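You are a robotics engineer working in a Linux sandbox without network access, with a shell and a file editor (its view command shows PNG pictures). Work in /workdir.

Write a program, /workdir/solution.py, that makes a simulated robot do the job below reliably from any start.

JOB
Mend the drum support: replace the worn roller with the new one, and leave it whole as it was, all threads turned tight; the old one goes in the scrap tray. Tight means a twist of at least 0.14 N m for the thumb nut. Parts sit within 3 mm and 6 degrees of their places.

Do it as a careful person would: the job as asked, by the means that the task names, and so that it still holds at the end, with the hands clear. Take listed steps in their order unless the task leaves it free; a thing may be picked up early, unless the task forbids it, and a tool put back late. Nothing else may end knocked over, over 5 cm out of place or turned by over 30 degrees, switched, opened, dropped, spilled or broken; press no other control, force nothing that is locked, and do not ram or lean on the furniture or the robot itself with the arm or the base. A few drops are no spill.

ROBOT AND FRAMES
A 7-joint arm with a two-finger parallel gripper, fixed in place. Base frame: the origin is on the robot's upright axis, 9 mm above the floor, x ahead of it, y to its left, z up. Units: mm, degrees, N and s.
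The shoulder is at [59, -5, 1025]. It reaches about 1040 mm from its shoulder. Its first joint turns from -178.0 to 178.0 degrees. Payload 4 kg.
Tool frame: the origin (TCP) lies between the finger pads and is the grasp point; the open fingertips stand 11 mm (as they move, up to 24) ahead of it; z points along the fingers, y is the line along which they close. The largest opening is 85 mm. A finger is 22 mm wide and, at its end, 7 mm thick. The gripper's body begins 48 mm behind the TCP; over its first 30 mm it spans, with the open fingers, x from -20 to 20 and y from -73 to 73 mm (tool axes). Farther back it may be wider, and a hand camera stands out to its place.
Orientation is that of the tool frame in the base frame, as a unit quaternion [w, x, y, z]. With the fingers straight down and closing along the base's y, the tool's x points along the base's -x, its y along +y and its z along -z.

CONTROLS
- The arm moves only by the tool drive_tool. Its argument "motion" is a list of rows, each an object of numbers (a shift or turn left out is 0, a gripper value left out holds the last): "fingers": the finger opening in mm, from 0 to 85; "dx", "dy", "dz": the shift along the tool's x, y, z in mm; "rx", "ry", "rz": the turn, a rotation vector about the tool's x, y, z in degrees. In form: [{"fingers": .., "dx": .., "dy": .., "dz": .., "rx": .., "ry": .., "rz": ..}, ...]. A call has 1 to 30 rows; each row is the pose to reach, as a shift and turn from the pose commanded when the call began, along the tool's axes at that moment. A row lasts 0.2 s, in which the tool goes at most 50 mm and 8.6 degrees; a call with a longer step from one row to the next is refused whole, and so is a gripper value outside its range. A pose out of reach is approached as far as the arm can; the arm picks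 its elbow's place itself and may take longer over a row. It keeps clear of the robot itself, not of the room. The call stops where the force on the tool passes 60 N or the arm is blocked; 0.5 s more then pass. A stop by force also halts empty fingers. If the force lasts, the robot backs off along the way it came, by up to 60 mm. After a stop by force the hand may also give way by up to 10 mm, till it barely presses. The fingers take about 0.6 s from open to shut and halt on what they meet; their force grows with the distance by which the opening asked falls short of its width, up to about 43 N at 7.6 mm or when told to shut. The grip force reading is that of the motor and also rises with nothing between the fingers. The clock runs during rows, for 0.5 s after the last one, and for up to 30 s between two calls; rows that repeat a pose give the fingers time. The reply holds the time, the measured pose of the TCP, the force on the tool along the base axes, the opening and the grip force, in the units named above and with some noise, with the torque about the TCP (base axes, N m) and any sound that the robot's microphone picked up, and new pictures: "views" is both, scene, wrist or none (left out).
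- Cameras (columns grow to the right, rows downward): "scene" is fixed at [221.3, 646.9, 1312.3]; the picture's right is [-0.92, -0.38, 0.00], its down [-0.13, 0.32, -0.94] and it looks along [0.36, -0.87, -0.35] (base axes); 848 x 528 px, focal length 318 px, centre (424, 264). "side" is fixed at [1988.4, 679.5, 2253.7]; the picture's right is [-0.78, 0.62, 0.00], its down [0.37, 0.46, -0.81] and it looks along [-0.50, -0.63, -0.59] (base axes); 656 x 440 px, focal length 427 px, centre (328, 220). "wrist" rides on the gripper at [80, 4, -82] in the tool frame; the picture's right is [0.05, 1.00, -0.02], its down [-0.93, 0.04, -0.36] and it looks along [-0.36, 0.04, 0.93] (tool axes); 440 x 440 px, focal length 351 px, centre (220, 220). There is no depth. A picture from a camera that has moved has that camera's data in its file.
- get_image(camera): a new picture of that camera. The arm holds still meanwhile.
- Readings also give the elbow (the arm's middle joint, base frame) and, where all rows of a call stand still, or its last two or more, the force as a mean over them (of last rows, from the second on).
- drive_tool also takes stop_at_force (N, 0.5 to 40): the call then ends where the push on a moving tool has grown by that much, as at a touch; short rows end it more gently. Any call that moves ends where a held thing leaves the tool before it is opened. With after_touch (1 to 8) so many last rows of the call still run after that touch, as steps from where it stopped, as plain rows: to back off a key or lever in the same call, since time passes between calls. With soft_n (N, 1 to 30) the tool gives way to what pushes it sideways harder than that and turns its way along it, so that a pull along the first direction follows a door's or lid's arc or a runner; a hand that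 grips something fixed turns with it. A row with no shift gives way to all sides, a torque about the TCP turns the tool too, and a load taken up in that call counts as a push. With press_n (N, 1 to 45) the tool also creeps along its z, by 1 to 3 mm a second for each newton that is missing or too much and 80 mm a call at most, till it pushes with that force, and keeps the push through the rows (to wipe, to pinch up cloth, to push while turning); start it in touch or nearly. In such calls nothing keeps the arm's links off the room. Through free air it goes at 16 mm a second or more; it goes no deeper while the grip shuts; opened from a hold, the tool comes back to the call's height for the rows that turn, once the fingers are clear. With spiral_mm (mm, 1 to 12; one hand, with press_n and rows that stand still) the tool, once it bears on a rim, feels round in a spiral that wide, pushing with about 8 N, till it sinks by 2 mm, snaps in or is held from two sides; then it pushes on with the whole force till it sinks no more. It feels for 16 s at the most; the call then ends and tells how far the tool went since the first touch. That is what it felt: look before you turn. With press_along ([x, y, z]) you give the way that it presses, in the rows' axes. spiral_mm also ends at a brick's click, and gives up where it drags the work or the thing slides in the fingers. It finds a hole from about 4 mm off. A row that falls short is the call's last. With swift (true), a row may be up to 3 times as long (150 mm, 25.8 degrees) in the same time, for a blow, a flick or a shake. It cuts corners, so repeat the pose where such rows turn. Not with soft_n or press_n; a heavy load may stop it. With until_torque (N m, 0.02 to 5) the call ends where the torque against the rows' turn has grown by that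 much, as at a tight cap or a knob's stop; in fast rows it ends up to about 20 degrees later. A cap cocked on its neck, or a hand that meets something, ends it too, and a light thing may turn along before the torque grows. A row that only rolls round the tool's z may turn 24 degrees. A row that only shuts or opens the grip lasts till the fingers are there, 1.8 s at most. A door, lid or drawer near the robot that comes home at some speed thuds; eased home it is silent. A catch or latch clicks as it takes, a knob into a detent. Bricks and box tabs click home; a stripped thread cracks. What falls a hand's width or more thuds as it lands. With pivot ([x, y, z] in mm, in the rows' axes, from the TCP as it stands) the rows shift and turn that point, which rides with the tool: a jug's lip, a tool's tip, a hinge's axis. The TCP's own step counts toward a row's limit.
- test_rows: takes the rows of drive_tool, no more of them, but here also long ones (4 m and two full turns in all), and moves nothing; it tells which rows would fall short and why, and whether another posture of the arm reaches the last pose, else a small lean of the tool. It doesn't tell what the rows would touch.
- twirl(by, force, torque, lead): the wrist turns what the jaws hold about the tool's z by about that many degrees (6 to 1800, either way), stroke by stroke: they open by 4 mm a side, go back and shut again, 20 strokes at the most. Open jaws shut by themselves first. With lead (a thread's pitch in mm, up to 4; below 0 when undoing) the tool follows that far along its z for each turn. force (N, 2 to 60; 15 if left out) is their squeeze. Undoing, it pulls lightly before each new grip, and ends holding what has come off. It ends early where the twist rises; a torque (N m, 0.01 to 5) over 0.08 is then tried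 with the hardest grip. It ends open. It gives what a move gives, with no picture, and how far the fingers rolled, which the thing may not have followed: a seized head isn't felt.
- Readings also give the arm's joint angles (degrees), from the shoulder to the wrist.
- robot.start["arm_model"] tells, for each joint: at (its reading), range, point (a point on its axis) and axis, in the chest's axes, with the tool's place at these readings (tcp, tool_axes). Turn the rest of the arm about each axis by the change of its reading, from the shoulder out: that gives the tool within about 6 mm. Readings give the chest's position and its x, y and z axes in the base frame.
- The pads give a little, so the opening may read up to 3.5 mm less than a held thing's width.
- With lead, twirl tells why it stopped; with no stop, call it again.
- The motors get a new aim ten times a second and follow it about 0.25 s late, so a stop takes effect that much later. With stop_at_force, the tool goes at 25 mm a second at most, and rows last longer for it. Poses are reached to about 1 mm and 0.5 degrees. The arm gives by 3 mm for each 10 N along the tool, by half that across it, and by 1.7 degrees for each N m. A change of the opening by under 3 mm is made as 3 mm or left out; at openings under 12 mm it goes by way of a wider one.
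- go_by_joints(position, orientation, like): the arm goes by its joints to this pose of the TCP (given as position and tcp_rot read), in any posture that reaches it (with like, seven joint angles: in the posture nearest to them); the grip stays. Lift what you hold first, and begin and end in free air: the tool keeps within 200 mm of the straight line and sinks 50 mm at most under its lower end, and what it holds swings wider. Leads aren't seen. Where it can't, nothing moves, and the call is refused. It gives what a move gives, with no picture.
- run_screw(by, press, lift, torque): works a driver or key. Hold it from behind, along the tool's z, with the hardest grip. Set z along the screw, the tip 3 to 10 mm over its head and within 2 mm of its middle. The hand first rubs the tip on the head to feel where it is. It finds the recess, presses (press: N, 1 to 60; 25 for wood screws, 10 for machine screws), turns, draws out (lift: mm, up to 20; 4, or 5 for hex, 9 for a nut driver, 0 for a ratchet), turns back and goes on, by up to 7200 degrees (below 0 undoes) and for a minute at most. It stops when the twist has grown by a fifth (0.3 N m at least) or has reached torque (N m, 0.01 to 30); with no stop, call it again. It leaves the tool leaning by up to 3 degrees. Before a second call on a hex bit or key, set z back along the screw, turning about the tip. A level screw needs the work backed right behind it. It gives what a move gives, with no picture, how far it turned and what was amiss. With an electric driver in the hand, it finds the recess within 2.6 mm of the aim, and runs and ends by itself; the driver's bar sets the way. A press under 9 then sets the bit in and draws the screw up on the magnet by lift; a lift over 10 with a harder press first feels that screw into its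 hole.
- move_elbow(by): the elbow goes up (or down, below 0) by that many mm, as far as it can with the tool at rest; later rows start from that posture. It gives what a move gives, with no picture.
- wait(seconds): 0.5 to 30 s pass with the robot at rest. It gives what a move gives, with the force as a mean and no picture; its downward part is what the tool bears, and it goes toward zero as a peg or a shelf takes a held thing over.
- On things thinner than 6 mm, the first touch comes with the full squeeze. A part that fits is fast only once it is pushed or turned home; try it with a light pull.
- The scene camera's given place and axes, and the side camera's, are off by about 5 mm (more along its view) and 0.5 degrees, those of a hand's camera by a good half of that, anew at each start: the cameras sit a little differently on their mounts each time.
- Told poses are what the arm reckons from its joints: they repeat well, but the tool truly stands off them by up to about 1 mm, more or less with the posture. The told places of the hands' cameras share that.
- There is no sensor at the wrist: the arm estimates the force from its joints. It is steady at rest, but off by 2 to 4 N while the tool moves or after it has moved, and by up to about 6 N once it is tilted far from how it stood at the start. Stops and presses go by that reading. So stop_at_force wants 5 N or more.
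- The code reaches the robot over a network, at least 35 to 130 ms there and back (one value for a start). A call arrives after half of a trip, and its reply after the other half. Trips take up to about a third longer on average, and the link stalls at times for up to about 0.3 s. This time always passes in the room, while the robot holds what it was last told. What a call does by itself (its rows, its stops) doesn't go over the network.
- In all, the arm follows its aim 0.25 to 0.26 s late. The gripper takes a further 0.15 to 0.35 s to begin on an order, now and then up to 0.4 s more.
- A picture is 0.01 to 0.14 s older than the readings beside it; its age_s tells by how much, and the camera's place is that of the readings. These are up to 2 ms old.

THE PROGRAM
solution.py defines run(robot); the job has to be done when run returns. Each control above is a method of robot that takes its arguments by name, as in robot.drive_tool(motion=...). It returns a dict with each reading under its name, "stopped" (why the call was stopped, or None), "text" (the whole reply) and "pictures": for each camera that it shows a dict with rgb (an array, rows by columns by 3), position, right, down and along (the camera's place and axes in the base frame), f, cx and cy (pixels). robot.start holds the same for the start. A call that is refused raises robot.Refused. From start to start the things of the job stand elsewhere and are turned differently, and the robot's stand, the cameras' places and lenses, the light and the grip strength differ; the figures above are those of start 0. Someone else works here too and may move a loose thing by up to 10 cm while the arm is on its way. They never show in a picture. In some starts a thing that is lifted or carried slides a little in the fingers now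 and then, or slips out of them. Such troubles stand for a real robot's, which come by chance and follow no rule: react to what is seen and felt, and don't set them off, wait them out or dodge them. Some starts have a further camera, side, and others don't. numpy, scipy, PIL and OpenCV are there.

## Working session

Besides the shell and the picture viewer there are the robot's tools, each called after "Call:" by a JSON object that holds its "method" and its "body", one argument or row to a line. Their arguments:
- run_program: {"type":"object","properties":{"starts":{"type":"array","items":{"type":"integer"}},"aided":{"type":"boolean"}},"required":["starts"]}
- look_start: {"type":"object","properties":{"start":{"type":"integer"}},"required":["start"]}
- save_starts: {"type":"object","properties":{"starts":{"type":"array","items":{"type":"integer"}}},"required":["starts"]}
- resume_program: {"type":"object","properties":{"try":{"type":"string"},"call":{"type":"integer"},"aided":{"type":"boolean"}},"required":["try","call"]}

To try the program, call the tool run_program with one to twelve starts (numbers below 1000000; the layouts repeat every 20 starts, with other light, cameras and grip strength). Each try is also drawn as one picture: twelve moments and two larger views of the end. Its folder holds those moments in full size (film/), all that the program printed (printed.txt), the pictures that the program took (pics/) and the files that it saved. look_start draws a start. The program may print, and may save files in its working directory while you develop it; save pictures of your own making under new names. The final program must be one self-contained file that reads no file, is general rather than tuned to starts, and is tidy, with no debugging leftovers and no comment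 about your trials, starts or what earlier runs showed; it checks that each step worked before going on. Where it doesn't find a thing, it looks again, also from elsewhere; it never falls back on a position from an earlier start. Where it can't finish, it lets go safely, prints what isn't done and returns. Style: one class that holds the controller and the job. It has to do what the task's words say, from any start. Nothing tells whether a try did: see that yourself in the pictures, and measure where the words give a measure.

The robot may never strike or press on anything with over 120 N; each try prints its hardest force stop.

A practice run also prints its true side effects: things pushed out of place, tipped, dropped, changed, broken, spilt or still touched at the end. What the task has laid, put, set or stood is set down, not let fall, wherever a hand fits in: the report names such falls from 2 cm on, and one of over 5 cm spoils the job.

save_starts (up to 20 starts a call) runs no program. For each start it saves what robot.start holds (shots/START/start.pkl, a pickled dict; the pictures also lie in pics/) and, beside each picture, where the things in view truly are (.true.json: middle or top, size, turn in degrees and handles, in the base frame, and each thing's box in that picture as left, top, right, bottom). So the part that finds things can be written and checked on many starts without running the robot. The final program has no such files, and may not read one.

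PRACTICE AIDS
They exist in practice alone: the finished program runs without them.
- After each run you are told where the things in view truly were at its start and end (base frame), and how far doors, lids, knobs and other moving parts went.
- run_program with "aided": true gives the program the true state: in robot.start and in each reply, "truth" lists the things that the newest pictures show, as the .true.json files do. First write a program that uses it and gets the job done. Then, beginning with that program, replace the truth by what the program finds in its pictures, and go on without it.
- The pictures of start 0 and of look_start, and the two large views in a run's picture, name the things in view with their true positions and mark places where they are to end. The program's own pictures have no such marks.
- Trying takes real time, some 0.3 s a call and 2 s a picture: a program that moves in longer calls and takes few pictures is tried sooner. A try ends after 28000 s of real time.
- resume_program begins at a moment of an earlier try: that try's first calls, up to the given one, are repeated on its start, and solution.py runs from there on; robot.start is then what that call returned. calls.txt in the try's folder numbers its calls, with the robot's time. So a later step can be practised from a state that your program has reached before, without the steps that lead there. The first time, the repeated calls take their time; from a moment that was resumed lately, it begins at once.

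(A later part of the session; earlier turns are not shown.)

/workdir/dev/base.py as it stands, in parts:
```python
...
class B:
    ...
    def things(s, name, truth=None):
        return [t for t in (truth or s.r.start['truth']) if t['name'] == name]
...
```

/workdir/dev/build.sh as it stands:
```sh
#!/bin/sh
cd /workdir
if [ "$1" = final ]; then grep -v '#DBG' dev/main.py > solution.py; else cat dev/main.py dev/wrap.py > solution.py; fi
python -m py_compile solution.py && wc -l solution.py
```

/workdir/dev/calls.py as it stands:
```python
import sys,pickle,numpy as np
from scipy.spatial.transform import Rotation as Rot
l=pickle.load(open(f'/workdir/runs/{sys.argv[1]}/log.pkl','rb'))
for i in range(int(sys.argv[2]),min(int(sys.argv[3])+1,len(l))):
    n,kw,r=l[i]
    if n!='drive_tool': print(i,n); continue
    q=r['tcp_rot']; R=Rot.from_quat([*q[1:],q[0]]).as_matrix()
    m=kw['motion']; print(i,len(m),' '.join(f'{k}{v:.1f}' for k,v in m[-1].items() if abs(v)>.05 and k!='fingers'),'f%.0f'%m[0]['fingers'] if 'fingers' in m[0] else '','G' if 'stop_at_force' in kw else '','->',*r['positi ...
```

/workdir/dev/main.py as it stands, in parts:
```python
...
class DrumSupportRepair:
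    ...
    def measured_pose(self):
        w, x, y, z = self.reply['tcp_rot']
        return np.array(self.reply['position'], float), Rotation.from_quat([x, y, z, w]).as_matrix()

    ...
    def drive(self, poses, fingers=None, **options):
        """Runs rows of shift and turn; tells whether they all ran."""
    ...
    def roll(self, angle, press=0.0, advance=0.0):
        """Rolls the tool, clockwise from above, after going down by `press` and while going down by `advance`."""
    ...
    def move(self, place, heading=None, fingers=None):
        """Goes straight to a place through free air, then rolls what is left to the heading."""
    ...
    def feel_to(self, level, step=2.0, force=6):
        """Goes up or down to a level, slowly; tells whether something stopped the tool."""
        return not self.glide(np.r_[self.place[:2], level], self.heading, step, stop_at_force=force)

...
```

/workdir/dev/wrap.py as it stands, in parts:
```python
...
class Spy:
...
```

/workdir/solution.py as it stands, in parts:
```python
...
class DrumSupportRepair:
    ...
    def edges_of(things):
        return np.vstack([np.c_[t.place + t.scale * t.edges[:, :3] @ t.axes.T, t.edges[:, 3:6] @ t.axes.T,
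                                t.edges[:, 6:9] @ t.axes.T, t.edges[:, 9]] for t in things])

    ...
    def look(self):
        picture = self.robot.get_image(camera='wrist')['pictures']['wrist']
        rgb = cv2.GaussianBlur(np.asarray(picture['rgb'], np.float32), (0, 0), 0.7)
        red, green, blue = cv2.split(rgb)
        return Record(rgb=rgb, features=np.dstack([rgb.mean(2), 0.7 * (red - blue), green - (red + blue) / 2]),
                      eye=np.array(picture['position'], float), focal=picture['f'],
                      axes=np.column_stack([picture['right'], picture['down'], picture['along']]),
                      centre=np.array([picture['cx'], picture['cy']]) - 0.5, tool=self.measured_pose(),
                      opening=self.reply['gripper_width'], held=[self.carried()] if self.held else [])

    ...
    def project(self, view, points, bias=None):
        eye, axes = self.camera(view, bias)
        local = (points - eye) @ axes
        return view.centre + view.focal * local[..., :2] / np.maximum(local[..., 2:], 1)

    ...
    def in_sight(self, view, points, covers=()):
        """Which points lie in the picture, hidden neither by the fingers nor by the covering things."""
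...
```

```bash
cd /workdir && grep -v -e candidate -e ' spot ' runs/009_start20/log.txt | cut -c1-130 | sed -n '/STEP fit the new/,$p' | grep -v "turned.* 11 from" | head -120
```

```text
292 t440 STEP fit the new roller
294 t442    tint new roller -0.01
297 t444  pick ('new roller', 1) [677.79 143.88 733.76] -0.18 0.00 0.91
304 t452  grasp ('new roller', 1) -0.06
304 t452   in hand before [-0.13  0.52 23.74]
305 t452   in hand [-0.56 -0.01 23.74] -15.06 0.80
310 t460   bracket [-0.19 -0.05 -0.    0.01] [] [0.99]
310 t460   in hand now [ 0.66 -0.06 -0.  ] 0.00 0.69
319 t472  set down ('new roller', 1) -1.62 [1.0, -0.8, -0.7]
323 t476    tint new roller -0.00
326 t479  pick ('new roller', 1) [463.29 396.1  733.79] -0.15 180.00 0.93
329 t484  grasp ('new roller', 1) -0.06
329 t484   in hand before [ 0.07  0.01 24.31]
330 t484   in hand [-0.01 -0.25 24.31] -56.46 0.74
334 t488   bracket [ 0.05 -0.32 -0.   -0.01] [] [0.97]
334 t488   in hand now [-0.6  -0.12 -0.  ] 0.00 0.56
341 t499  set down ('new roller', 1) -0.29 [0.0, -1.3, -0.4]
345 t502    tint new roller -0.00
348 t505  pick ('new roller', 1) [464.07 396.31 733.92] -0.03 180.00 0.89
355 t513  grasp ('new roller', 1) -0.06
355 t513   in hand before [ 0.82 -0.28 24.08]
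356 t513   in hand [ 0.86 -0.02 24.09] -59.75 0.85
360 t519   bracket [ 0.14  0.23 -0.    0.02] [] [0.97]
360 t519   in hand now [-0.27  0.05 -0.  ] 0.00 0.76
366 t530  lower ('new roller', 1) [0. 0.] short -0.29 [-0.22  0.28] [-0.7, 1.1, 0.1]
368 t532 STEP refit the spacer
370 t534    tint spacer -0.24
373 t537  pick ('spacer', 1) [367.5  315.39 732.18] -1.76 180.00 0.85
380 t546  grasp ('spacer', 1) -0.23
380 t546   in hand before [ 0.13  0.06 27.12]
381 t546   in hand [-0.24 -0.1  27.12] -56.05 0.84
385 t549   bracket [-0.13  0.5  -0.   -0.  ] [] [1.]
385 t549   in hand now [ 0.35 -0.13  0.  ] 0.00 0.78
391 t558  lower ('spacer', 1) [0. 0.] short -1.84 [ 0.04 -0.8 ] [0.0, -1.1, 4.6]
393 t561 STEP refit the bar
395 t563    tint bar -0.01
398 t566  pick ('bar', 0) [574.25 276.55 733.49] -0.45 123.73 0.96
405 t573  grasp ('bar', 0) 0.06
405 t573   in hand before [ 0.18 -0.21 31.91]
406 t573   in hand [ 0.38 -0.1  31.91] -0.29 0.79
410 t576   bracket [-0.44 -0.28 -0.    0.06] [] [1.]
410 t576   in hand now [ 0.07  0.24 -0.  ] 0.02 0.78
415 t584  lower ('bar', 0) [0. 0.] short -0.31 [ 0.59 -0.23] [0.3, 0.6, -0.7]
417 t586 STEP tighten the first nut
419 t588    tint nut 0.32
422 t590  pick ('nut', 1) [440.   307.68 732.05] -1.89 0.00 0.87
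429 t598  grasp ('nut', 1) -0.18
429 t598   in hand before [ 0.24  0.63 29.55]
430 t598   in hand [-0.16  0.15 29.55] 128.05 0.83
435 t603   bracket [ 0.41 -0.18 -0.   -0.07] [] [1.]
435 t603   in hand now [ 0.21 -0.28 -0.  ] 0.00 0.82
439 t609  lower ('nut', 1) [0. 0.] short 0.19 [0.42 0.37] [0.8, -0.7, -0.7]
440 t614  turned ('nut', 1) 320.00 from rise 6.20 [-0.6, -1.8, 1.2] -0.02 None
444 t621   bracket [-0.04  0.11 -0.    0.01  0.81] [5.9] [0.98]
450 t631  turned ('nut', 1) 320.00 from rise 5.90 [-2.7, -2.0, -0.3] -0.07 None
454 t638   bracket [ 0.28  0.59 -0.   -0.09 -0.  ] [4.8] [0.99]
460 t648  turned ('nut', 1) 320.00 from rise 4.80 [0.9, -1.5, -0.2] -0.19 None
464 t655   bracket [-0.33  0.47 -0.   -0.06 -0.04] [3.66] [0.99]
470 t665  turned ('nut', 1) 320.00 from rise 3.66 [-2.4, -4.4, 0.1] -0.24 None
474 t672   bracket [-0.48  1.01 -0.   -0.12 -0.09] [2.46] [0.97]
480 t682  turned ('nut', 1) 320.00 from rise 2.46 [-2.3, -2.2, 1.4] -0.10 None
484 t689   bracket [-0.5   0.01 -0.    0.11  0.17] [1.53] [0.98]
488 t698  turned ('nut', 1) 311.21 from rise 1.53 [-1.4, 1.9, -1.2] -0.32 None
492 t702   bracket [-0.1   1.09 -0.   -0.02 -0.07] [0.39] [0.97]
499 t709  twist 0.02
501 t710   bracket [ 0.11 -0.02 -0.   -0.03  0.02] [0.38] [0.97]
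508 t717  twist -0.01
510 t718   bracket [-0.    0.06 -0.   -0.06  0.28] [0.62] [0.96]
517 t724  twist 0.03
519 t725   bracket [ 0.15 -0.4  -0.   -0.08  0.17] [0.75] [0.97]
526 t732  twist -0.04
528 t733   bracket [-0.08  0.3  -0.    0.01 -0.25] [0.47] [0.98]
535 t740  twist -0.11
537 t740   bracket [-0.37  0.17 -0.   -0.03 -0.08] [0.35] [0.94]
540 t744  twist -0.01
542 t745   bracket [ 0.09 -0.18 -0.    0.01 -0.09] [0.22] [0.95]
545 t748  twist -0.01
548 t754   bracket [ 0.22 -0.09 -0.    0.1  -0.07] [0.11] [0.98]
554 t761  turned ('nut', 1) 120.00 from rise 0.11 [1.3, -0.4, -0.9] 0.03 None
558 t765   bracket [-0.21  0.27 -0.    0.08 -0.31] [-0.31] [0.96]
565 t771  twist -0.11
567 t772   bracket [-0.19 -0.16 -0.    0.03 -0.02] [-0.02] [0.97]
574 t779  twist 0.11
576 t779   bracket [ 0.27 -0.28 -0.   -0.11  0.04] [0.04] [0.96]
579 t783  twist 0.05
581 t784   bracket [ 0.15  0.12 -0.   -0.    0.19] [0.19] [0.96]
584 t787  twist 0.13
586 t788   bracket [-0.23  0.16 -0.    0.   -0.45] [-0.3] [0.98]
593 t794  twist 0.03
595 t795   bracket [ 0.03  0.03 -0.   -0.07 -0.31] [-0.31] [0.95]
602 t802  twist 0.23
603 t803 STEP tighten the second nut
605 t805    tint nut 0.32
608 t808  pick ('nut', -1) [606.98  20.78 733.95] 0.01 0.00 0.94
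615 t815  grasp ('nut', -1) -0.18
615 t815   in hand before [-0.03 -0.03 29.45]
616 t815   in hand [-0.15 -0.31 29.45] -84.16 0.92
621 t822   bracket [-1.1  -0.75  0.    0.11  0.  ] [0.] [0.99]
621 t822   in hand now [0.48 0.23 0.  ] 0.00 0.84
627 t832  set down ('nut', -1) 0.37 [0.6, -1.1, 0.9]
632 t838    tint nut 0.32
635 t841  pick ('nut', -1) [608.12  20.76 732.79] -1.15 -180.00 0.92
642 t849  grasp ('nut', -1) -0.18
642 t849   in hand before [ 0.97  0.19 29.21]
643 t849   in hand [ 0.91 -0.67 29.21] 132.35 0.94
648 t856   bracket [ 0.08  0.02 -0.    0.    0.  ] [0.] [0.99]
648 t856   in hand now [ 0.36  0.51 -0.  ] 0.00 0.85
657 t868  set down ('nut', -1) -1.09 [1.0, -0.3, 0.3]
661 t871    tint nut 0.31
664 t874  pick ('nut', -1) [607.62  21.18 731.88] -2.05 0.00 0.92
668 t879  grasp ('nut', -1) -0.18
668 t879   in hand before [ 0.13 -0.01 28.42]
669 t879   in hand [-0.31  0.17 28.42] 155.76 0.75
673 t883   bracket [ 0.17 -0.07  0.    0.02  0.  ] [0.] [0.99]
673 t883   in hand now [ 0.11 -0.58 -0.  ] 0.00 0.75
682 t895  set down ('nut', -1) -2.30 [0.2, 0.4, -0.6]
687 t903    tint nut 0.32
690 t906  pick ('nut', -1) [606.62  21.59 732.73] -1.20 0.00 0.93
694 t911  grasp ('nut', -1) -0.58
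694 t911   in hand before [ 0.09 -0.21 29.77]
```

```bash
cd /workdir && python - <<'E'
import pickle,numpy as np,cv2
from scipy.spatial.transform import Rotation as Rot
np.set_printoptions(precision=2,suppress=True,linewidth=200)
l=pickle.load(open('/workdir/runs/009_start20/log.pkl','rb'))
print(l[305][2].keys(), {k:v for k,v in l[305][2]['pictures']['wrist'].items() if k!='rgb'}, l[305][2]['text'][:300])
def pose(r): q=r['tcp_rot']; return np.array(r['position']),Rot.from_quat([*q[1:],q[0]]).as_matrix()
M=[]
for i,(n,kw,r) in enumerate(l):
    if n=='get_image' and l[i-1][0]=='drive_tool':
        p,R=pose(l[i-1][2]); P=r['pictures']['wrist']; M.append([*(R.T@(P['position']-p)),*np.degrees(R.T@P['along'])])
M=np.array(M); print(M.mean(0),M.std(0),abs(M-M.mean(0)).max(0))
ims=[cv2.imdecode(l[i][2]['pictures']['wrist']['rgb'],1)[170:400,110:350,::-1] for i in (305,310,330,334,616,621,643,648,381,385,406,410)]
cv2.imwrite('/tmp/m.png',cv2.resize(np.vstack([np.hstack(ims[i:i+4]) for i in (0,4,8)]),None,fx=1.7,fy=1.7,interpolation=cv2.INTER_CUBIC))
E
```

```text
dict_keys(['stopped', 'text', 'taken', 'truth', 'pictures']) {'position': array([751.7, 129.8, 838.9]), 'right': array([-0.31, -0.95,  0.01]), 'down': array([-0.89,  0.29,  0.35]), 'along': array([-0.34,  0.1 , -0.94]), 'f': 304.8, 'cx': 220.0, 'cy': 220.0, 'age_s': 0.04} taken
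[ 75.38  -5.13 -81.19 -20.2   -0.48  53.61] [0.22 0.24 0.24 0.08 0.08 0.03] [0.96 0.81 0.74 0.18 0.24 0.07]
```

View /tmp/m.png

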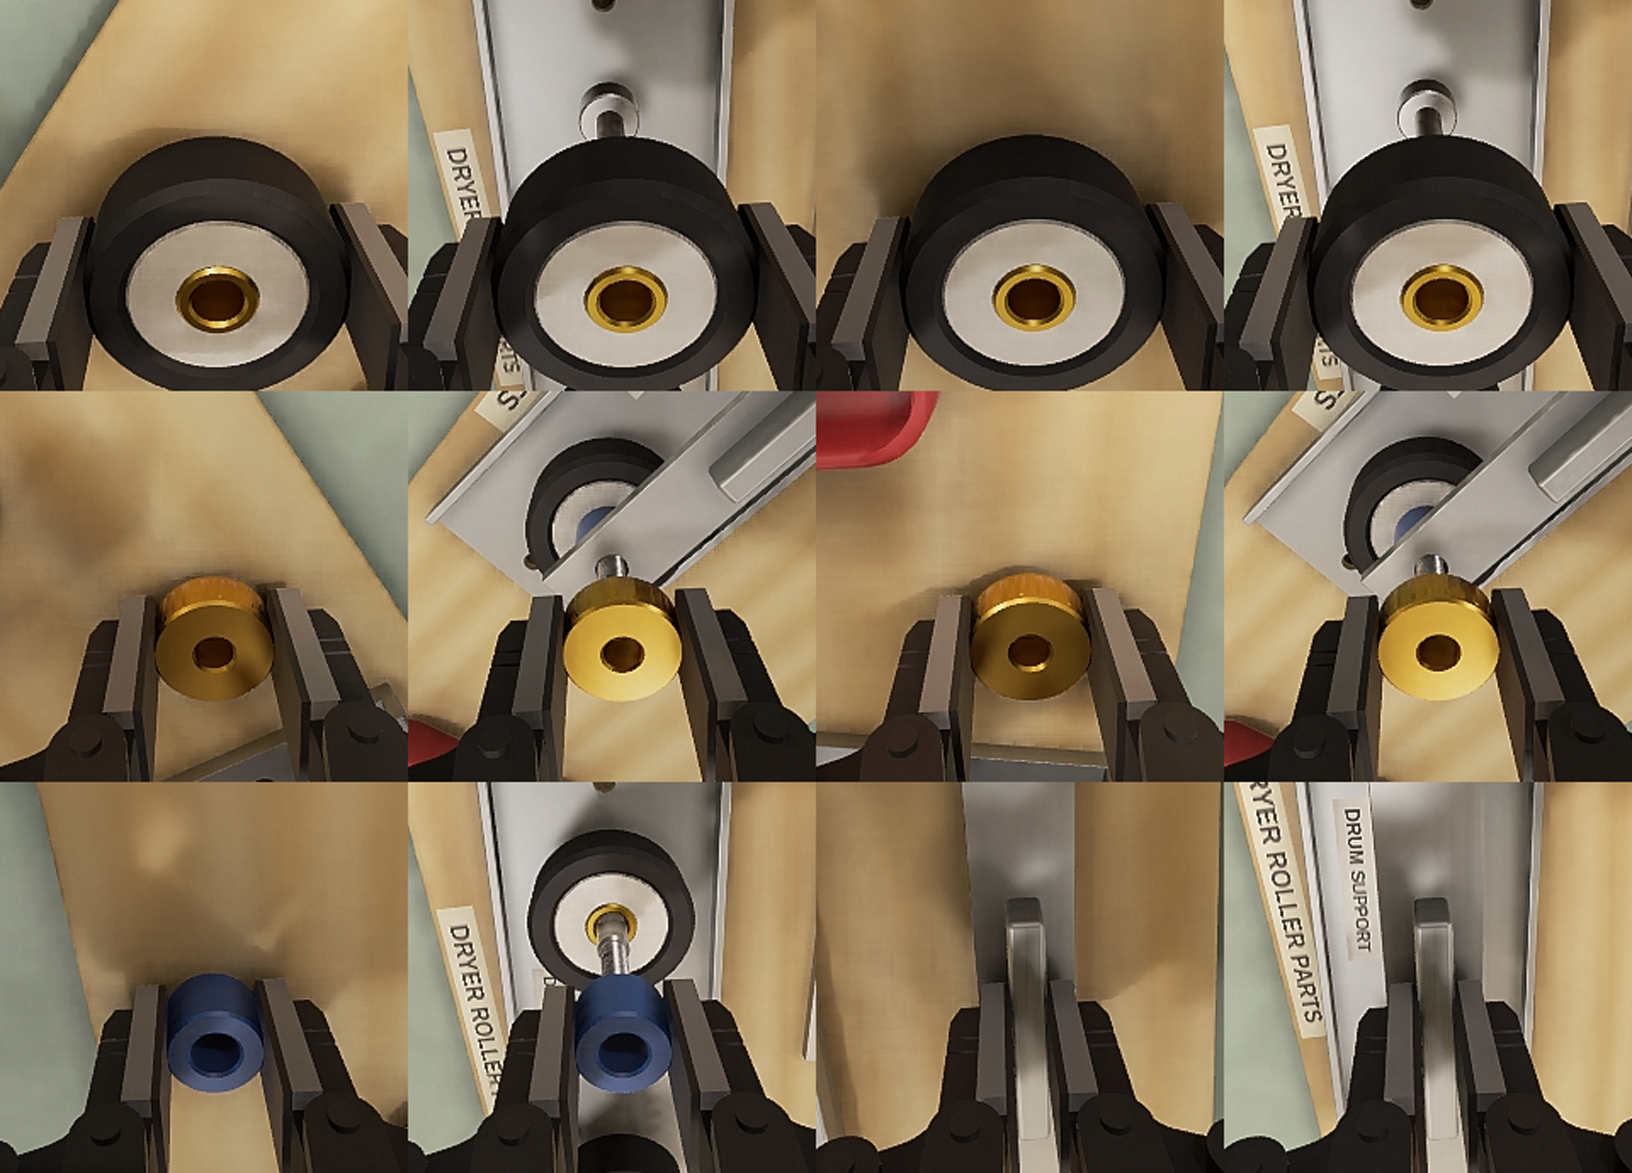

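```bash
cd /workdir && cat dev/main.py dev/wrap.py > solution.py && cat >> solution.py <<'EOF'

def run(robot):
    j = DrumSupportRepair(Spy(robot)); rng = np.random.default_rng(0)
    f = open('exp.txt', 'w')
    P = np.array([560., 120, 900]); j.move(P, -130)
    def err(): return (j.measured_pose()[0] - j.place)
    def series(n):
        o = [err()]
        for k in range(n): j.reply = robot.wait(seconds=0.5); o.append(err())
        return ' '.join('(%.1f %.1f %.1f)' % tuple(e) for e in o)
    print('long', series(8), file=f)
    for k in range(4):
        d = np.r_[rng.normal(0, .6, 2), 0]; j.move(j.place + d); print('small', d[:2], series(6), file=f)
    j.roll(-280); print('roll', series(6), file=f); j.roll(280); print('roll', series(6), file=f)
    for name, shares in (('one', [1]), ('hold4', [1] * 5), ('ramp5', [.2, .4, .6, .8, 1]), ('hold12', [1] * 12)):
        D = []
        for k in range(25):
            d = np.r_[rng.normal(0, .5, 2), 0]; e0 = err()
            j.drive([np.r_[j.axes.T @ d * s, 0, 0, 0] for s in shares]); D.append([*d[:2], *e0[:2], *err()[:2]])
        D = np.array(D); A = np.c_[D[:, :2].ravel(), (D[:, 2:4] - D[:, 2:4].mean(0)).ravel()]; y = (D[:, 4:] - D[:, 4:].mean(0)).ravel(); c = np.linalg.lstsq(A, y, rcond=None)[0]
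        print(name, 'mean', D[:, 4:].mean(0), 'sd', y.std().round(2), c, 'res', (y - A @ c).std().round(2), 'step', (D[:, 4:] - D[:, 2:4]).std().round(2), file=f)
    for step in (1, 2.5):
        o = []
        for k in range(10): j.feel_to(j.place[2] - 3, step=step); o.append(err())
        print('down', step, ' '.join('(%.1f %.1f %.1f)' % tuple(e) for e in o), file=f); j.move(P)
    o = []
    for k in range(12): j.roll(-23); o.append(err())
    print('rolls', ' '.join('(%.1f %.1f %.1f)' % tuple(e) for e in o), file=f)
    f.close()
EOF
```

```text
(no output)
```

Call:
{"method": "run_program", "body": {
  "starts": [20],
  "aided": true
}}

```text
start 20: the program ran to its end; ended at 277 s after 185 calls; force stops 0; side effects: none; picture: runs/010_start20/film.png
truly, at the start (base frame, mm): roller bracket middle [528.0, 172.0, 772.0], turned -56.0 degrees; new roller middle [678.0, 144.0, 745.0], turned -113.0 degrees; spacer middle [489.0, 230.0, 782.0], turned -56.0 degrees; new roller middle [567.0, 115.0, 763.0], turned -56.0 degrees; spacer middle [567.0, 115.0, 782.0], turned -56.0 degrees; keeper bar middle [528.0, 172.0, 799.0], turned -56.0 degrees; thumb nut middle [489.0, 230.0, 803.0], turned -56.0 degrees; thumb nut middle [567.0, 115.0, 804.0], turned -168.0 degrees; worn roller middle [489.0, 230.0, 763.0], turned -56.0 degrees; scrap top [731.0, -9.0, 738.0], turned -47.0 degrees
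truly, at the end (base frame, mm): roller bracket middle [528.0, 172.0, 772.0], turned -56.0 degrees; new roller middle [678.0, 144.0, 745.0], turned -113.0 degrees; spacer middle [489.0, 230.0, 782.0], turned -56.0 degrees; new roller middle [567.0, 115.0, 763.0], turned -56.0 degrees; keeper bar middle [528.0, 172.0, 799.0], turned -56.0 degrees; thumb nut middle [489.0, 230.0, 803.0], turned -56.0 degrees; thumb nut middle [567.0, 115.0, 804.0], turned -168.0 degrees; worn roller middle [489.0, 230.0, 763.0], turned -56.0 degrees; scrap top [731.0, -9.0, 738.0], turned -47.0 degrees; dryer roller parts board middle [565.0, 190.0, 730.0], turned -52.0 degrees; scrap tray middle [731.0, -9.0, 748.0], turned -47.0 degrees; drum support leaflet middle [762.0, 377.0, 858.0], turned -49.0 degrees
```

```bash
cd /workdir && cat runs/010_start20/exp.txt; grep -v -e candidate -e ' spot ' runs/009_start26/log.txt | cut -c1-130 | sed -n '/STEP fit the new/,$p' | grep -e lower -e 'now' -e 'pick' -e 'set down'| head -20; grep tray runs/009_start21/log.txt | head -5;  grep tray runs/009_start22/log.txt | head -5; grep -h "tray.*True" runs/009_start2[56]/log.txt | head
```

```text
long (0.4 -1.0 0.4) (0.4 -0.9 0.3) (0.4 -0.8 0.3) (0.4 -0.8 0.3) (0.4 -0.8 0.3) (0.4 -0.8 0.3) (0.4 -0.8 0.3) (0.4 -0.8 0.3) (0.4 -0.8 0.3)
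small [ 0.08 -0.08] (0.4 0.3 0.4) (0.3 0.2 0.3) (0.3 0.2 0.3) (0.3 0.2 0.3) (0.3 0.2 0.3) (0.3 0.2 0.3) (0.4 0.2 0.3)
small [0.38 0.06] (0.0 0.1 0.3) (-0.1 0.1 0.3) (0.0 0.1 0.3) (-0.1 0.1 0.3) (-0.1 0.1 0.3) (-0.1 0.1 0.3) (-0.1 0.1 0.3)
small [-0.32  0.22] (0.3 -0.1 0.3) (0.4 -0.1 0.3) (0.3 -0.1 0.3) (0.4 -0.1 0.3) (0.3 -0.1 0.3) (0.4 -0.1 0.3) (0.3 -0.1 0.3)
small [0.78 0.57] (-0.1 0.4 0.4) (-0.1 0.2 0.4) (-0.1 0.2 0.4) (-0.1 0.2 0.4) (-0.1 0.2 0.4) (-0.1 0.2 0.4) (-0.1 0.2 0.4)
roll (0.4 -0.2 0.6) (0.1 0.0 0.2) (0.1 0.0 0.2) (0.1 0.0 0.2) (0.1 0.0 0.2) (0.1 0.0 0.2) (0.1 0.0 0.2)
roll (-0.6 0.5 0.2) (-0.5 0.1 0.3) (-0.5 0.1 0.2) (-0.5 0.1 0.3) (-0.5 0.1 0.3) (-0.5 0.1 0.2) (-0.5 0.1 0.3)
one mean [0.02 0.06] sd 0.32 [ 0.01 -0.2 ] res 0.32 step 0.5
hold4 mean [0.02 0.11] sd 0.3 [-0.14  0.12] res 0.29 step 0.41
ramp5 mean [-0.12  0.15] sd 0.32 [-0.25  0.17] res 0.3 step 0.42
hold12 mean [-0.19  0.32] sd 0.33 [-0.12  0.15] res 0.32 step 0.43
down 1 (-0.1 0.6 0.6) (-0.2 0.8 0.0) (-0.4 0.2 -0.5) (-0.2 0.4 0.0) (0.0 0.1 -0.3) (-0.1 0.2 -0.5) (-0.2 0.2 -0.6) (0.2 0.5 -0.2) (-0.1 0.4 -0.7) (0.1 0.6 -0.5)
down 2.5 (-0.4 0.2 0.3) (-0.4 0.1 -0.4) (-0.2 0.1 -0.3) (0.1 0.2 0.4) (0.0 0.3 -0.1) (0.1 0.2 0.2) (0.1 0.2 0.3) (0.0 0.1 -0.1) (0.1 0.3 0.0) (-0.1 0.3 -0.5)
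rolls (-0.6 0.7 -1.0) (-0.2 0.0 -0.6) (-0.2 0.5 -0.6) (0.0 0.5 -0.3) (0.3 0.1 0.4) (0.3 0.4 -0.1) (0.6 0.2 0.4) (0.4 0.3 0.6) (0.3 0.2 0.8) (-0.1 0.3 0.1) (0.2 0.4 0.3) (-0.1 0.3 0.1)
231 t336  pick ('new roller', 1) [319.39 533.26 737.86] 0.28 0.00 0.94
244 t351   in hand now [-0.35  0.41  0.  ] 0.00 0.85
253 t363  set down ('new roller', 1) 1.19 [1.0, 0.8, 1.7]
260 t369  pick ('new roller', 1) [334.63 607.5  737.99] 0.41 180.00 0.96
268 t378   in hand now [-0.16  0.45  0.  ] 0.00 0.77
273 t388  lower ('new roller', 1) [0. 0.] short 7.61 [-0.3  -0.01] [-1.3, 0.9, 2.7]
279 t394  lower ('new roller', 1) [0. 0.] short 7.61 [ 0.44 -0.23] [-0.7, 2.4, -0.2]
284 t399  lower ('new roller', 1) [0.9 0. ] short 7.71 [ 0.9  -0.01] [-1.1, 3.4, 2.4]
290 t404  lower ('new roller', 1) [0.45 0.78] short 7.81 [0.19 1.34] [0.8, -1.6, 3.2]
296 t410  lower ('new roller', 1) [-0.45  0.78] short 7.61 [-0.15 -0.09] [-0.5, 2.9, 1.6]
302 t416  lower ('new roller', 1) [-0.9  0. ] short 7.81 [-0.81  0.55] [1.5, 1.6, 1.9]
308 t422  lower ('new roller', 1) [-0.45 -0.78] short 7.61 [ 0.34 -1.33] [-2.5, 3.4, 2.5]
314 t428  lower ('new roller', 1) [ 0.45 -0.78] short 7.51 [ 0.29 -0.85] [1.3, 1.6, 1.6]
320 t433  lower ('new roller', 1) [1.8 0. ] short 7.71 [ 2.28 -0.44] [-1.9, 0.8, 2.5]
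326 t439  lower ('new roller', 1) [1.46 1.06] short 7.71 [1.22 2.72] [1.8, 0.3, 2.3]
332 t445  lower ('new roller', 1) [0.56 1.71] short 7.71 [1.14 1.48] [-1.3, 3.4, 1.3]
337 t450  lower ('new roller', 1) [-0.56  1.71] short 7.61 [-0.88  2.09] [1.4, -0.2, 1.1]
343 t456  lower ('new roller', 1) [-1.46  1.06] short 7.71 [-0.64  0.51] [-3.5, 2.2, 1.3]
348 t462  lower ('new roller', 1) [-1.8  0. ] short 7.51 [-2.03 -0.2 ] [1.1, 0.1, 1.7]
354 t468  lower ('new roller', 1) [-1.46 -1.06] short 7.61 [-0.88 -1.38] [-1.2, 2.9, 0.5]
31 t47   tray [ 460.1  -539.5   734.66] [107.48 110.31] 45.00 True
286 t428   tray [ 459.09 -537.77  734.65] [107.   102.89] 43.26 False
288 t429   tray [ 451.38 -529.62  734.65] [107.62  80.49] 42.71 False
290 t430   tray [ 460.69 -539.59  734.65] [107.21 106.68] 43.45 False
294 t436   tray [ 442.52 -519.2   734.65] [109.95  57.16] 38.66 False
29 t41   tray [804.82  74.07 752.3 ] [104.78 108.17] 75.96 True
241 t356   tray [808.28  74.53 752.3 ] [105.26 103.81] 75.96 False
243 t357   tray [808.02  74.37 752.3 ] [105.26 103.81] 75.96 False
245 t358   tray [808.24  74.26 752.3 ] [104.78 104.29] 75.96 False
249 t365   tray [805.16  75.36 752.3 ] [105.26  97.98] 75.96 False
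27 t35   tray [ 516.14 -339.21  742.5 ] [105.36 105.44] 87.71 True
288 t412   tray [ 517.47 -339.89  742.5 ] [105.12 105.12] 87.71 True
306 t435   tray [ 517.36 -339.95  742.5 ] [105.19 105.04] 87.88 True
27 t35   tray [673.74 177.81 737.59] [108.48 107.12] 16.26 True
214 t309   tray [675.46 177.32 737.59] [105.82 105.95] 16.19 True
225 t328   tray [675.4  177.26 737.59] [105.87 105.87] 16.39 True
```

```bash
cd /workdir; grep -v -e candidate -e ' spot ' runs/009_start26/log.txt | cut -c1-110 | grep -e 'lower.*\[0. 0.\]' -e 'now' -e 'set down' -e '!!' -e LOST -e STEP -e binds | head -50; python dev/calls.py 009_start26 266 274; python - <<'E'
import pickle,numpy as np,cv2
l=pickle.load(open('/workdir/runs/009_start26/log.pkl','rb'))
idx=[i for i,c in enumerate(l) if c[0]=='get_image' and i>255 and l[i-1][2].get('grasp_force',0)>10]
print(idx)
ims=[cv2.imdecode(l[i][2]['pictures']['wrist']['rgb'],1)[170:400,110:350,::-1] for i in idx[:18]]
ims+=[ims[0]*0]*(18-len(ims))
cv2.imwrite('/tmp/m.png',np.vstack([np.hstack(ims[i:i+6]) for i in (0,6,12)]))
E
```

```text
0 t0 STEP find the work
27 t35 STEP undo the first nut
84 t126  set down ('nut', -1) -1.31 [-0.5, 0.9, 2.6]
86 t129 STEP undo the second nut
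154 t233  set down ('nut', 1) -1.59 [-0.2, 1.8, 2.4]
156 t235 STEP take off the bar
174 t258  set down ('bar', 0) 2.29 [-1.0, 1.4, 1.2]
176 t261 STEP take off the spacer
197 t286  set down ('spacer', 1) -0.32 [-0.6, 2.0, 1.8]
199 t289 STEP scrap the worn roller
220 t321  set down ('worn roller', 1) -0.79 [-0.9, 1.9, 2.3]
226 t328 STEP fit the new roller
244 t351   in hand now [-0.35  0.41  0.  ] 0.00 0.85
253 t363  set down ('new roller', 1) 1.19 [1.0, 0.8, 1.7]
268 t378   in hand now [-0.16  0.45  0.  ] 0.00 0.77
273 t388  lower ('new roller', 1) [0. 0.] short 7.61 [-0.3  -0.01] [-1.3, 0.9, 2.7]
279 t394  lower ('new roller', 1) [0. 0.] short 7.61 [ 0.44 -0.23] [-0.7, 2.4, -0.2]
382 t497  set down ('new roller', 1) 7.72 [-0.1, -0.3, 2.5]
398 t513   in hand now [ 0.63 -0.08  0.  ] 0.00 0.79
407 t525  set down ('new roller', 1) -0.26 [-1.3, 1.5, 0.9]
426 t546   in hand now [-0.4   0.31 -0.  ] 0.00 0.85
435 t558  set down ('new roller', 1) 0.11 [-0.3, 0.7, 2.0]
454 t576   in hand now [0.34 0.09 0.  ] 0.00 0.90
460 t586  lower ('new roller', 1) [0. 0.] short 0.10 [-0.26  0.42] [0.2, 0.4, 2.5]
462 t589 STEP refit the spacer
479 t605   in hand now [-0.5   0.42  0.  ] 0.00 0.68
485 t614  set down ('spacer', 1) -0.83 [-0.2, 0.9, 1.9]
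504 t633   in hand now [-1.11  0.1   0.  ] 0.00 0.56
513 t644  set down ('spacer', 1) -1.18 [-0.4, 2.6, 2.8]
532 t663   in hand now [-1.2   0.11  0.  ] 0.00 0.76
541 t674  set down ('spacer', 1) -2.04 [-0.4, 0.4, 1.5]
557 t689   in hand now [-0.71 -0.09  0.  ] 0.00 0.61
566 t701  set down ('spacer', 1) -0.81 [1.0, 1.5, 3.7]
583 t718   in hand now [-0.93  0.23  0.  ] 0.00 0.64
589 t727  set down ('spacer', 1) 0.26 [-0.1, 0.3, 1.0]
608 t746   in hand now [-2.24 -0.03  0.  ] 0.00 0.84
617 t758  set down ('spacer', 1) -1.98 [0.8, 1.6, 1.9]
266 5 dx-176.9 dy-21.9   -> 430.6 457.4 871.3 y129.5 ln 0.0 0.0 F 0.1 1.7 0.4 T -0.03 w 51.5 
267 1 dz30.6   -> 430.5 457.5 840.9 y129.6 ln 0.0 0.0 F 0.1 1.9 0.9 T 0.08 w 51.5 
268 get_image
269 1 dy-0.7   -> 429.9 456.8 840.4 y129.4 ln -0.1 0.0 F 0.3 1.0 0.6 T 0.07 w 51.5 
270 1 dx0.1 dy0.2   -> 429.6 457.0 841.3 y129.4 ln -0.1 0.0 F 0.5 1.2 0.3 T -0.03 w 51.5 
271 1 dx-0.2 dy0.3   -> 430.4 457.6 841.2 y129.4 ln -0.1 0.0 F 0.5 1.4 -1.0 T 0.03 w 51.5 
272 1 dx-0.2 dy-0.7   -> 429.7 456.8 841.0 y129.4 ln -0.1 0.0 F 0.5 0.8 0.6 T 0.03 w 51.5 
273 24 dz57.8  G -> 429.7 457.0 786.8 y129.4 ln -0.1 0.0 F -1.3 0.9 2.7 T 0.3 w 51.5 stopped in r
274 1 dz-3.0 ry-0.1   -> 429.6 456.7 789.9 y129.4 ln -0.1 0.0 F -0.8 2.4 -1.0 T 0.04 w 51.5 
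[264, 268, 394, 398, 422, 426, 450, 454, 475, 479, 500, 504, 528, 532, 553, 557, 579, 583, 604, 608]
```

View /tmp/m.png

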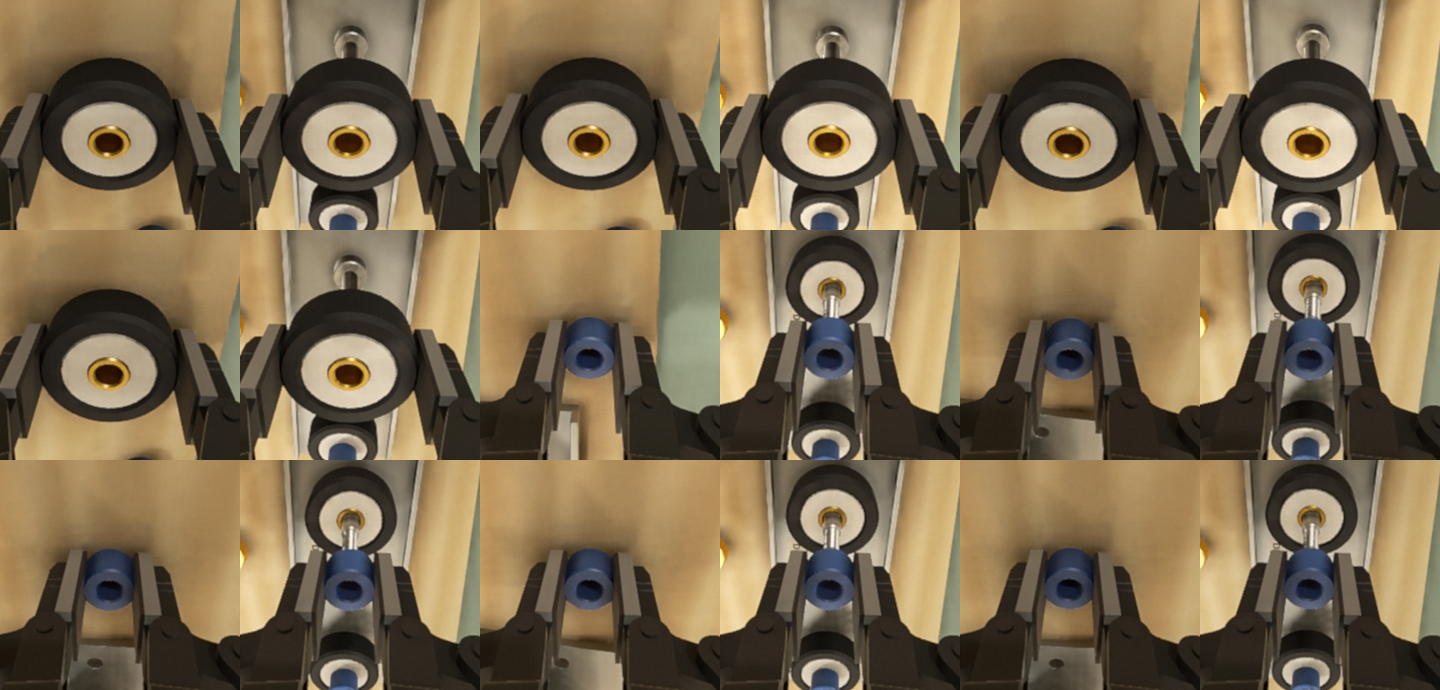

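```bash
cd /workdir && cat > dev/replay.py <<'EOF'
import sys,os,pickle,importlib.util,numpy as np,cv2,copy
def load(path):
    spec=importlib.util.spec_from_file_location('m'+str(abs(hash(path))),path); m=importlib.util.module_from_spec(spec); spec.loader.exec_module(m); return m
class End(BaseException): pass
class Replay:
    class Refused(Exception): pass
    def __init__(s,run,stop=None):
        s.l=pickle.load(open(f'/workdir/runs/{run}/log.pkl','rb')); s.i=0; s.start=s.get(0); s.stop=stop or len(s.l)
    def get(s,i):
        r=dict(s.l[i][2]); r['pictures']={k:{**p,'rgb':cv2.imdecode(p['rgb'],1)} for k,p in r['pictures'].items()}; return r
    def __getattr__(s,name):
        def call(**kw):
            s.i+=1
            if s.i>=s.stop or s.l[s.i][0]!=name: raise End()
            return s.get(s.i)
        return call
def replay(run,hook=None,stop=None):
    m=load(f'/workdir/runs/{run}/solution.py'); C=m.DrumSupportRepair
    C.log=C.log_image=C.log_fit=lambda *a: None
    if hook: hook(C)
    j=C(Replay(run,stop))
    try: j.run()
    except End: pass
    return j
def crop(j,v,things,size=70,out=420,dots=True):
    c=j.project(v,things[0].place[None]+[0,0,10])[0]; k=out/(2*size)
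    im=cv2.warpAffine(v.rgb,np.array([[k,0,out/2-k*c[0]],[0,k,out/2-k*c[1]]]),(out,out),flags=cv2.INTER_CUBIC).clip(0,255).astype(np.uint8)[...,::-1].copy()
    if dots:
        E=j.edges_of(things); E=E[(((v.eye-E[:,:3])*E[:,6:9]).sum(1)>=0)&j.in_sight(v,E[:,:3],things)]
        for u in j.project(v,E[:,:3]): cv2.circle(im,tuple(np.round((u-c)*k+out/2).astype(int)),1,(0,255,0),-1)
    return im
def grid(ims,n,path='/tmp/m.png'):
    ims=ims+[ims[0]*0]*(-len(ims)%n); cv2.imwrite(path,np.vstack([np.hstack(ims[i:i+n]) for i in range(0,len(ims),n)]))
EOF
cat > dev/t3.py <<'EOF'
import sys; sys.path.insert(0,'/workdir/dev')
from replay import *
out=[]
def hook(C):
    old=C.refine
    def refine(s,views,thing,spread=(3,3,.01,3),**k):
        r=old(s,views,thing,spread,**k)
        small=lambda v:(setattr(w:=copy.copy(v),'features',None),setattr(w,'rgb',v.rgb.astype(np.float16)),w)[2]
        if len(views)==2: out.append(dict(views=[small(v) for v in views],thing=r[0],bias=s.bias,scale=s.scale,board=s.bracket.place[2],run=run))
        elif spread[0]==1: out[-1]['grasp']=(small(views[0]),r[0])
        elif s.held and 'reaches' not in k: out[-1]['hover']=(small(views[0]),thing)
        return r
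    C.refine=refine
for run in ('009_start20','009_start25','009_start26'): replay(run,hook)
pickle.dump(out,open('/workdir/data/picks.pkl','wb')); print([(o['run'][-2:],o['thing'].kind) for o in out])
EOF
python dev/t3.py; dev/build.sh; cat > dev/t4.py <<'EOF'
import sys; sys.path.insert(0,'/workdir/dev')
from replay import *
m=load('/workdir/solution.py'); C=m.DrumSupportRepair; C.log=lambda *a:None
j=C(Replay('009_start30')); P=pickle.load(open('/workdir/data/picks.pkl','rb'))
def full(v):
    v=copy.copy(v); v.rgb=v.rgb.astype(np.float32); r,g,b=cv2.split(v.rgb); v.features=np.dstack([v.rgb.mean(2),.7*(r-b),g-(r+b)/2]); return v
if __name__=='__main__':
  ims=[]
  for kind in ('spacer','nut','new roller'):
    o=[o for o in P if o['thing'].kind==kind and o['run'][-2:]=='25'][0]; j.bias,j.scale=o['bias'],o['scale']; k=2 if 'roller' in kind else 1
    ims+=[crop(j,full(o['views'][0]),[o['thing']],28*k),crop(j,full(o['views'][1]),[o['thing']],38*k),crop(j,full(o['grasp'][0]),[o['grasp'][1]],45*k),crop(j,full(o['hover'][0]),[o['hover'][1]],45*k,dots=False)]
  grid(ims,4)
EOF
python dev/t4.py
```

```text
The roller is replaced, both nuts are tight and the worn roller is in the tray.
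The roller is replaced, both nuts are tight and the worn roller is in the tray.
Stopped: the spacer could not be put on. Not done: refit the spacer, refit the bar, tighten the first nut, tighten the second nut.
[('20', 'new roller'), ('20', 'new roller'), ('20', 'new roller'), ('20', 'spacer'), ('20', 'bar'), ('20', 'nut'), ('20', 'nut'), ('20', 'nut'), ('20', 'nut'), ('20', 'nut'), ('25', 'new roller'), ('25', 'spacer'), ('25', 'bar'), ('25', 'nut'), ('25', 'nut'), ('25', 'nut'), ('25', 'nut'), ('25', 'nut'), ('26', 'new roller'), ('26', 'new roller'), ('26', 'new roller'), ('26', 'new roller'), ('26', 'new roller'), ('26', 'spacer'), ('26', 'spacer'), ('26', 'spacer'), ('26', 'spacer'), ('26', 'spacer'), ('26', 'spacer')]
1116 solution.py
```

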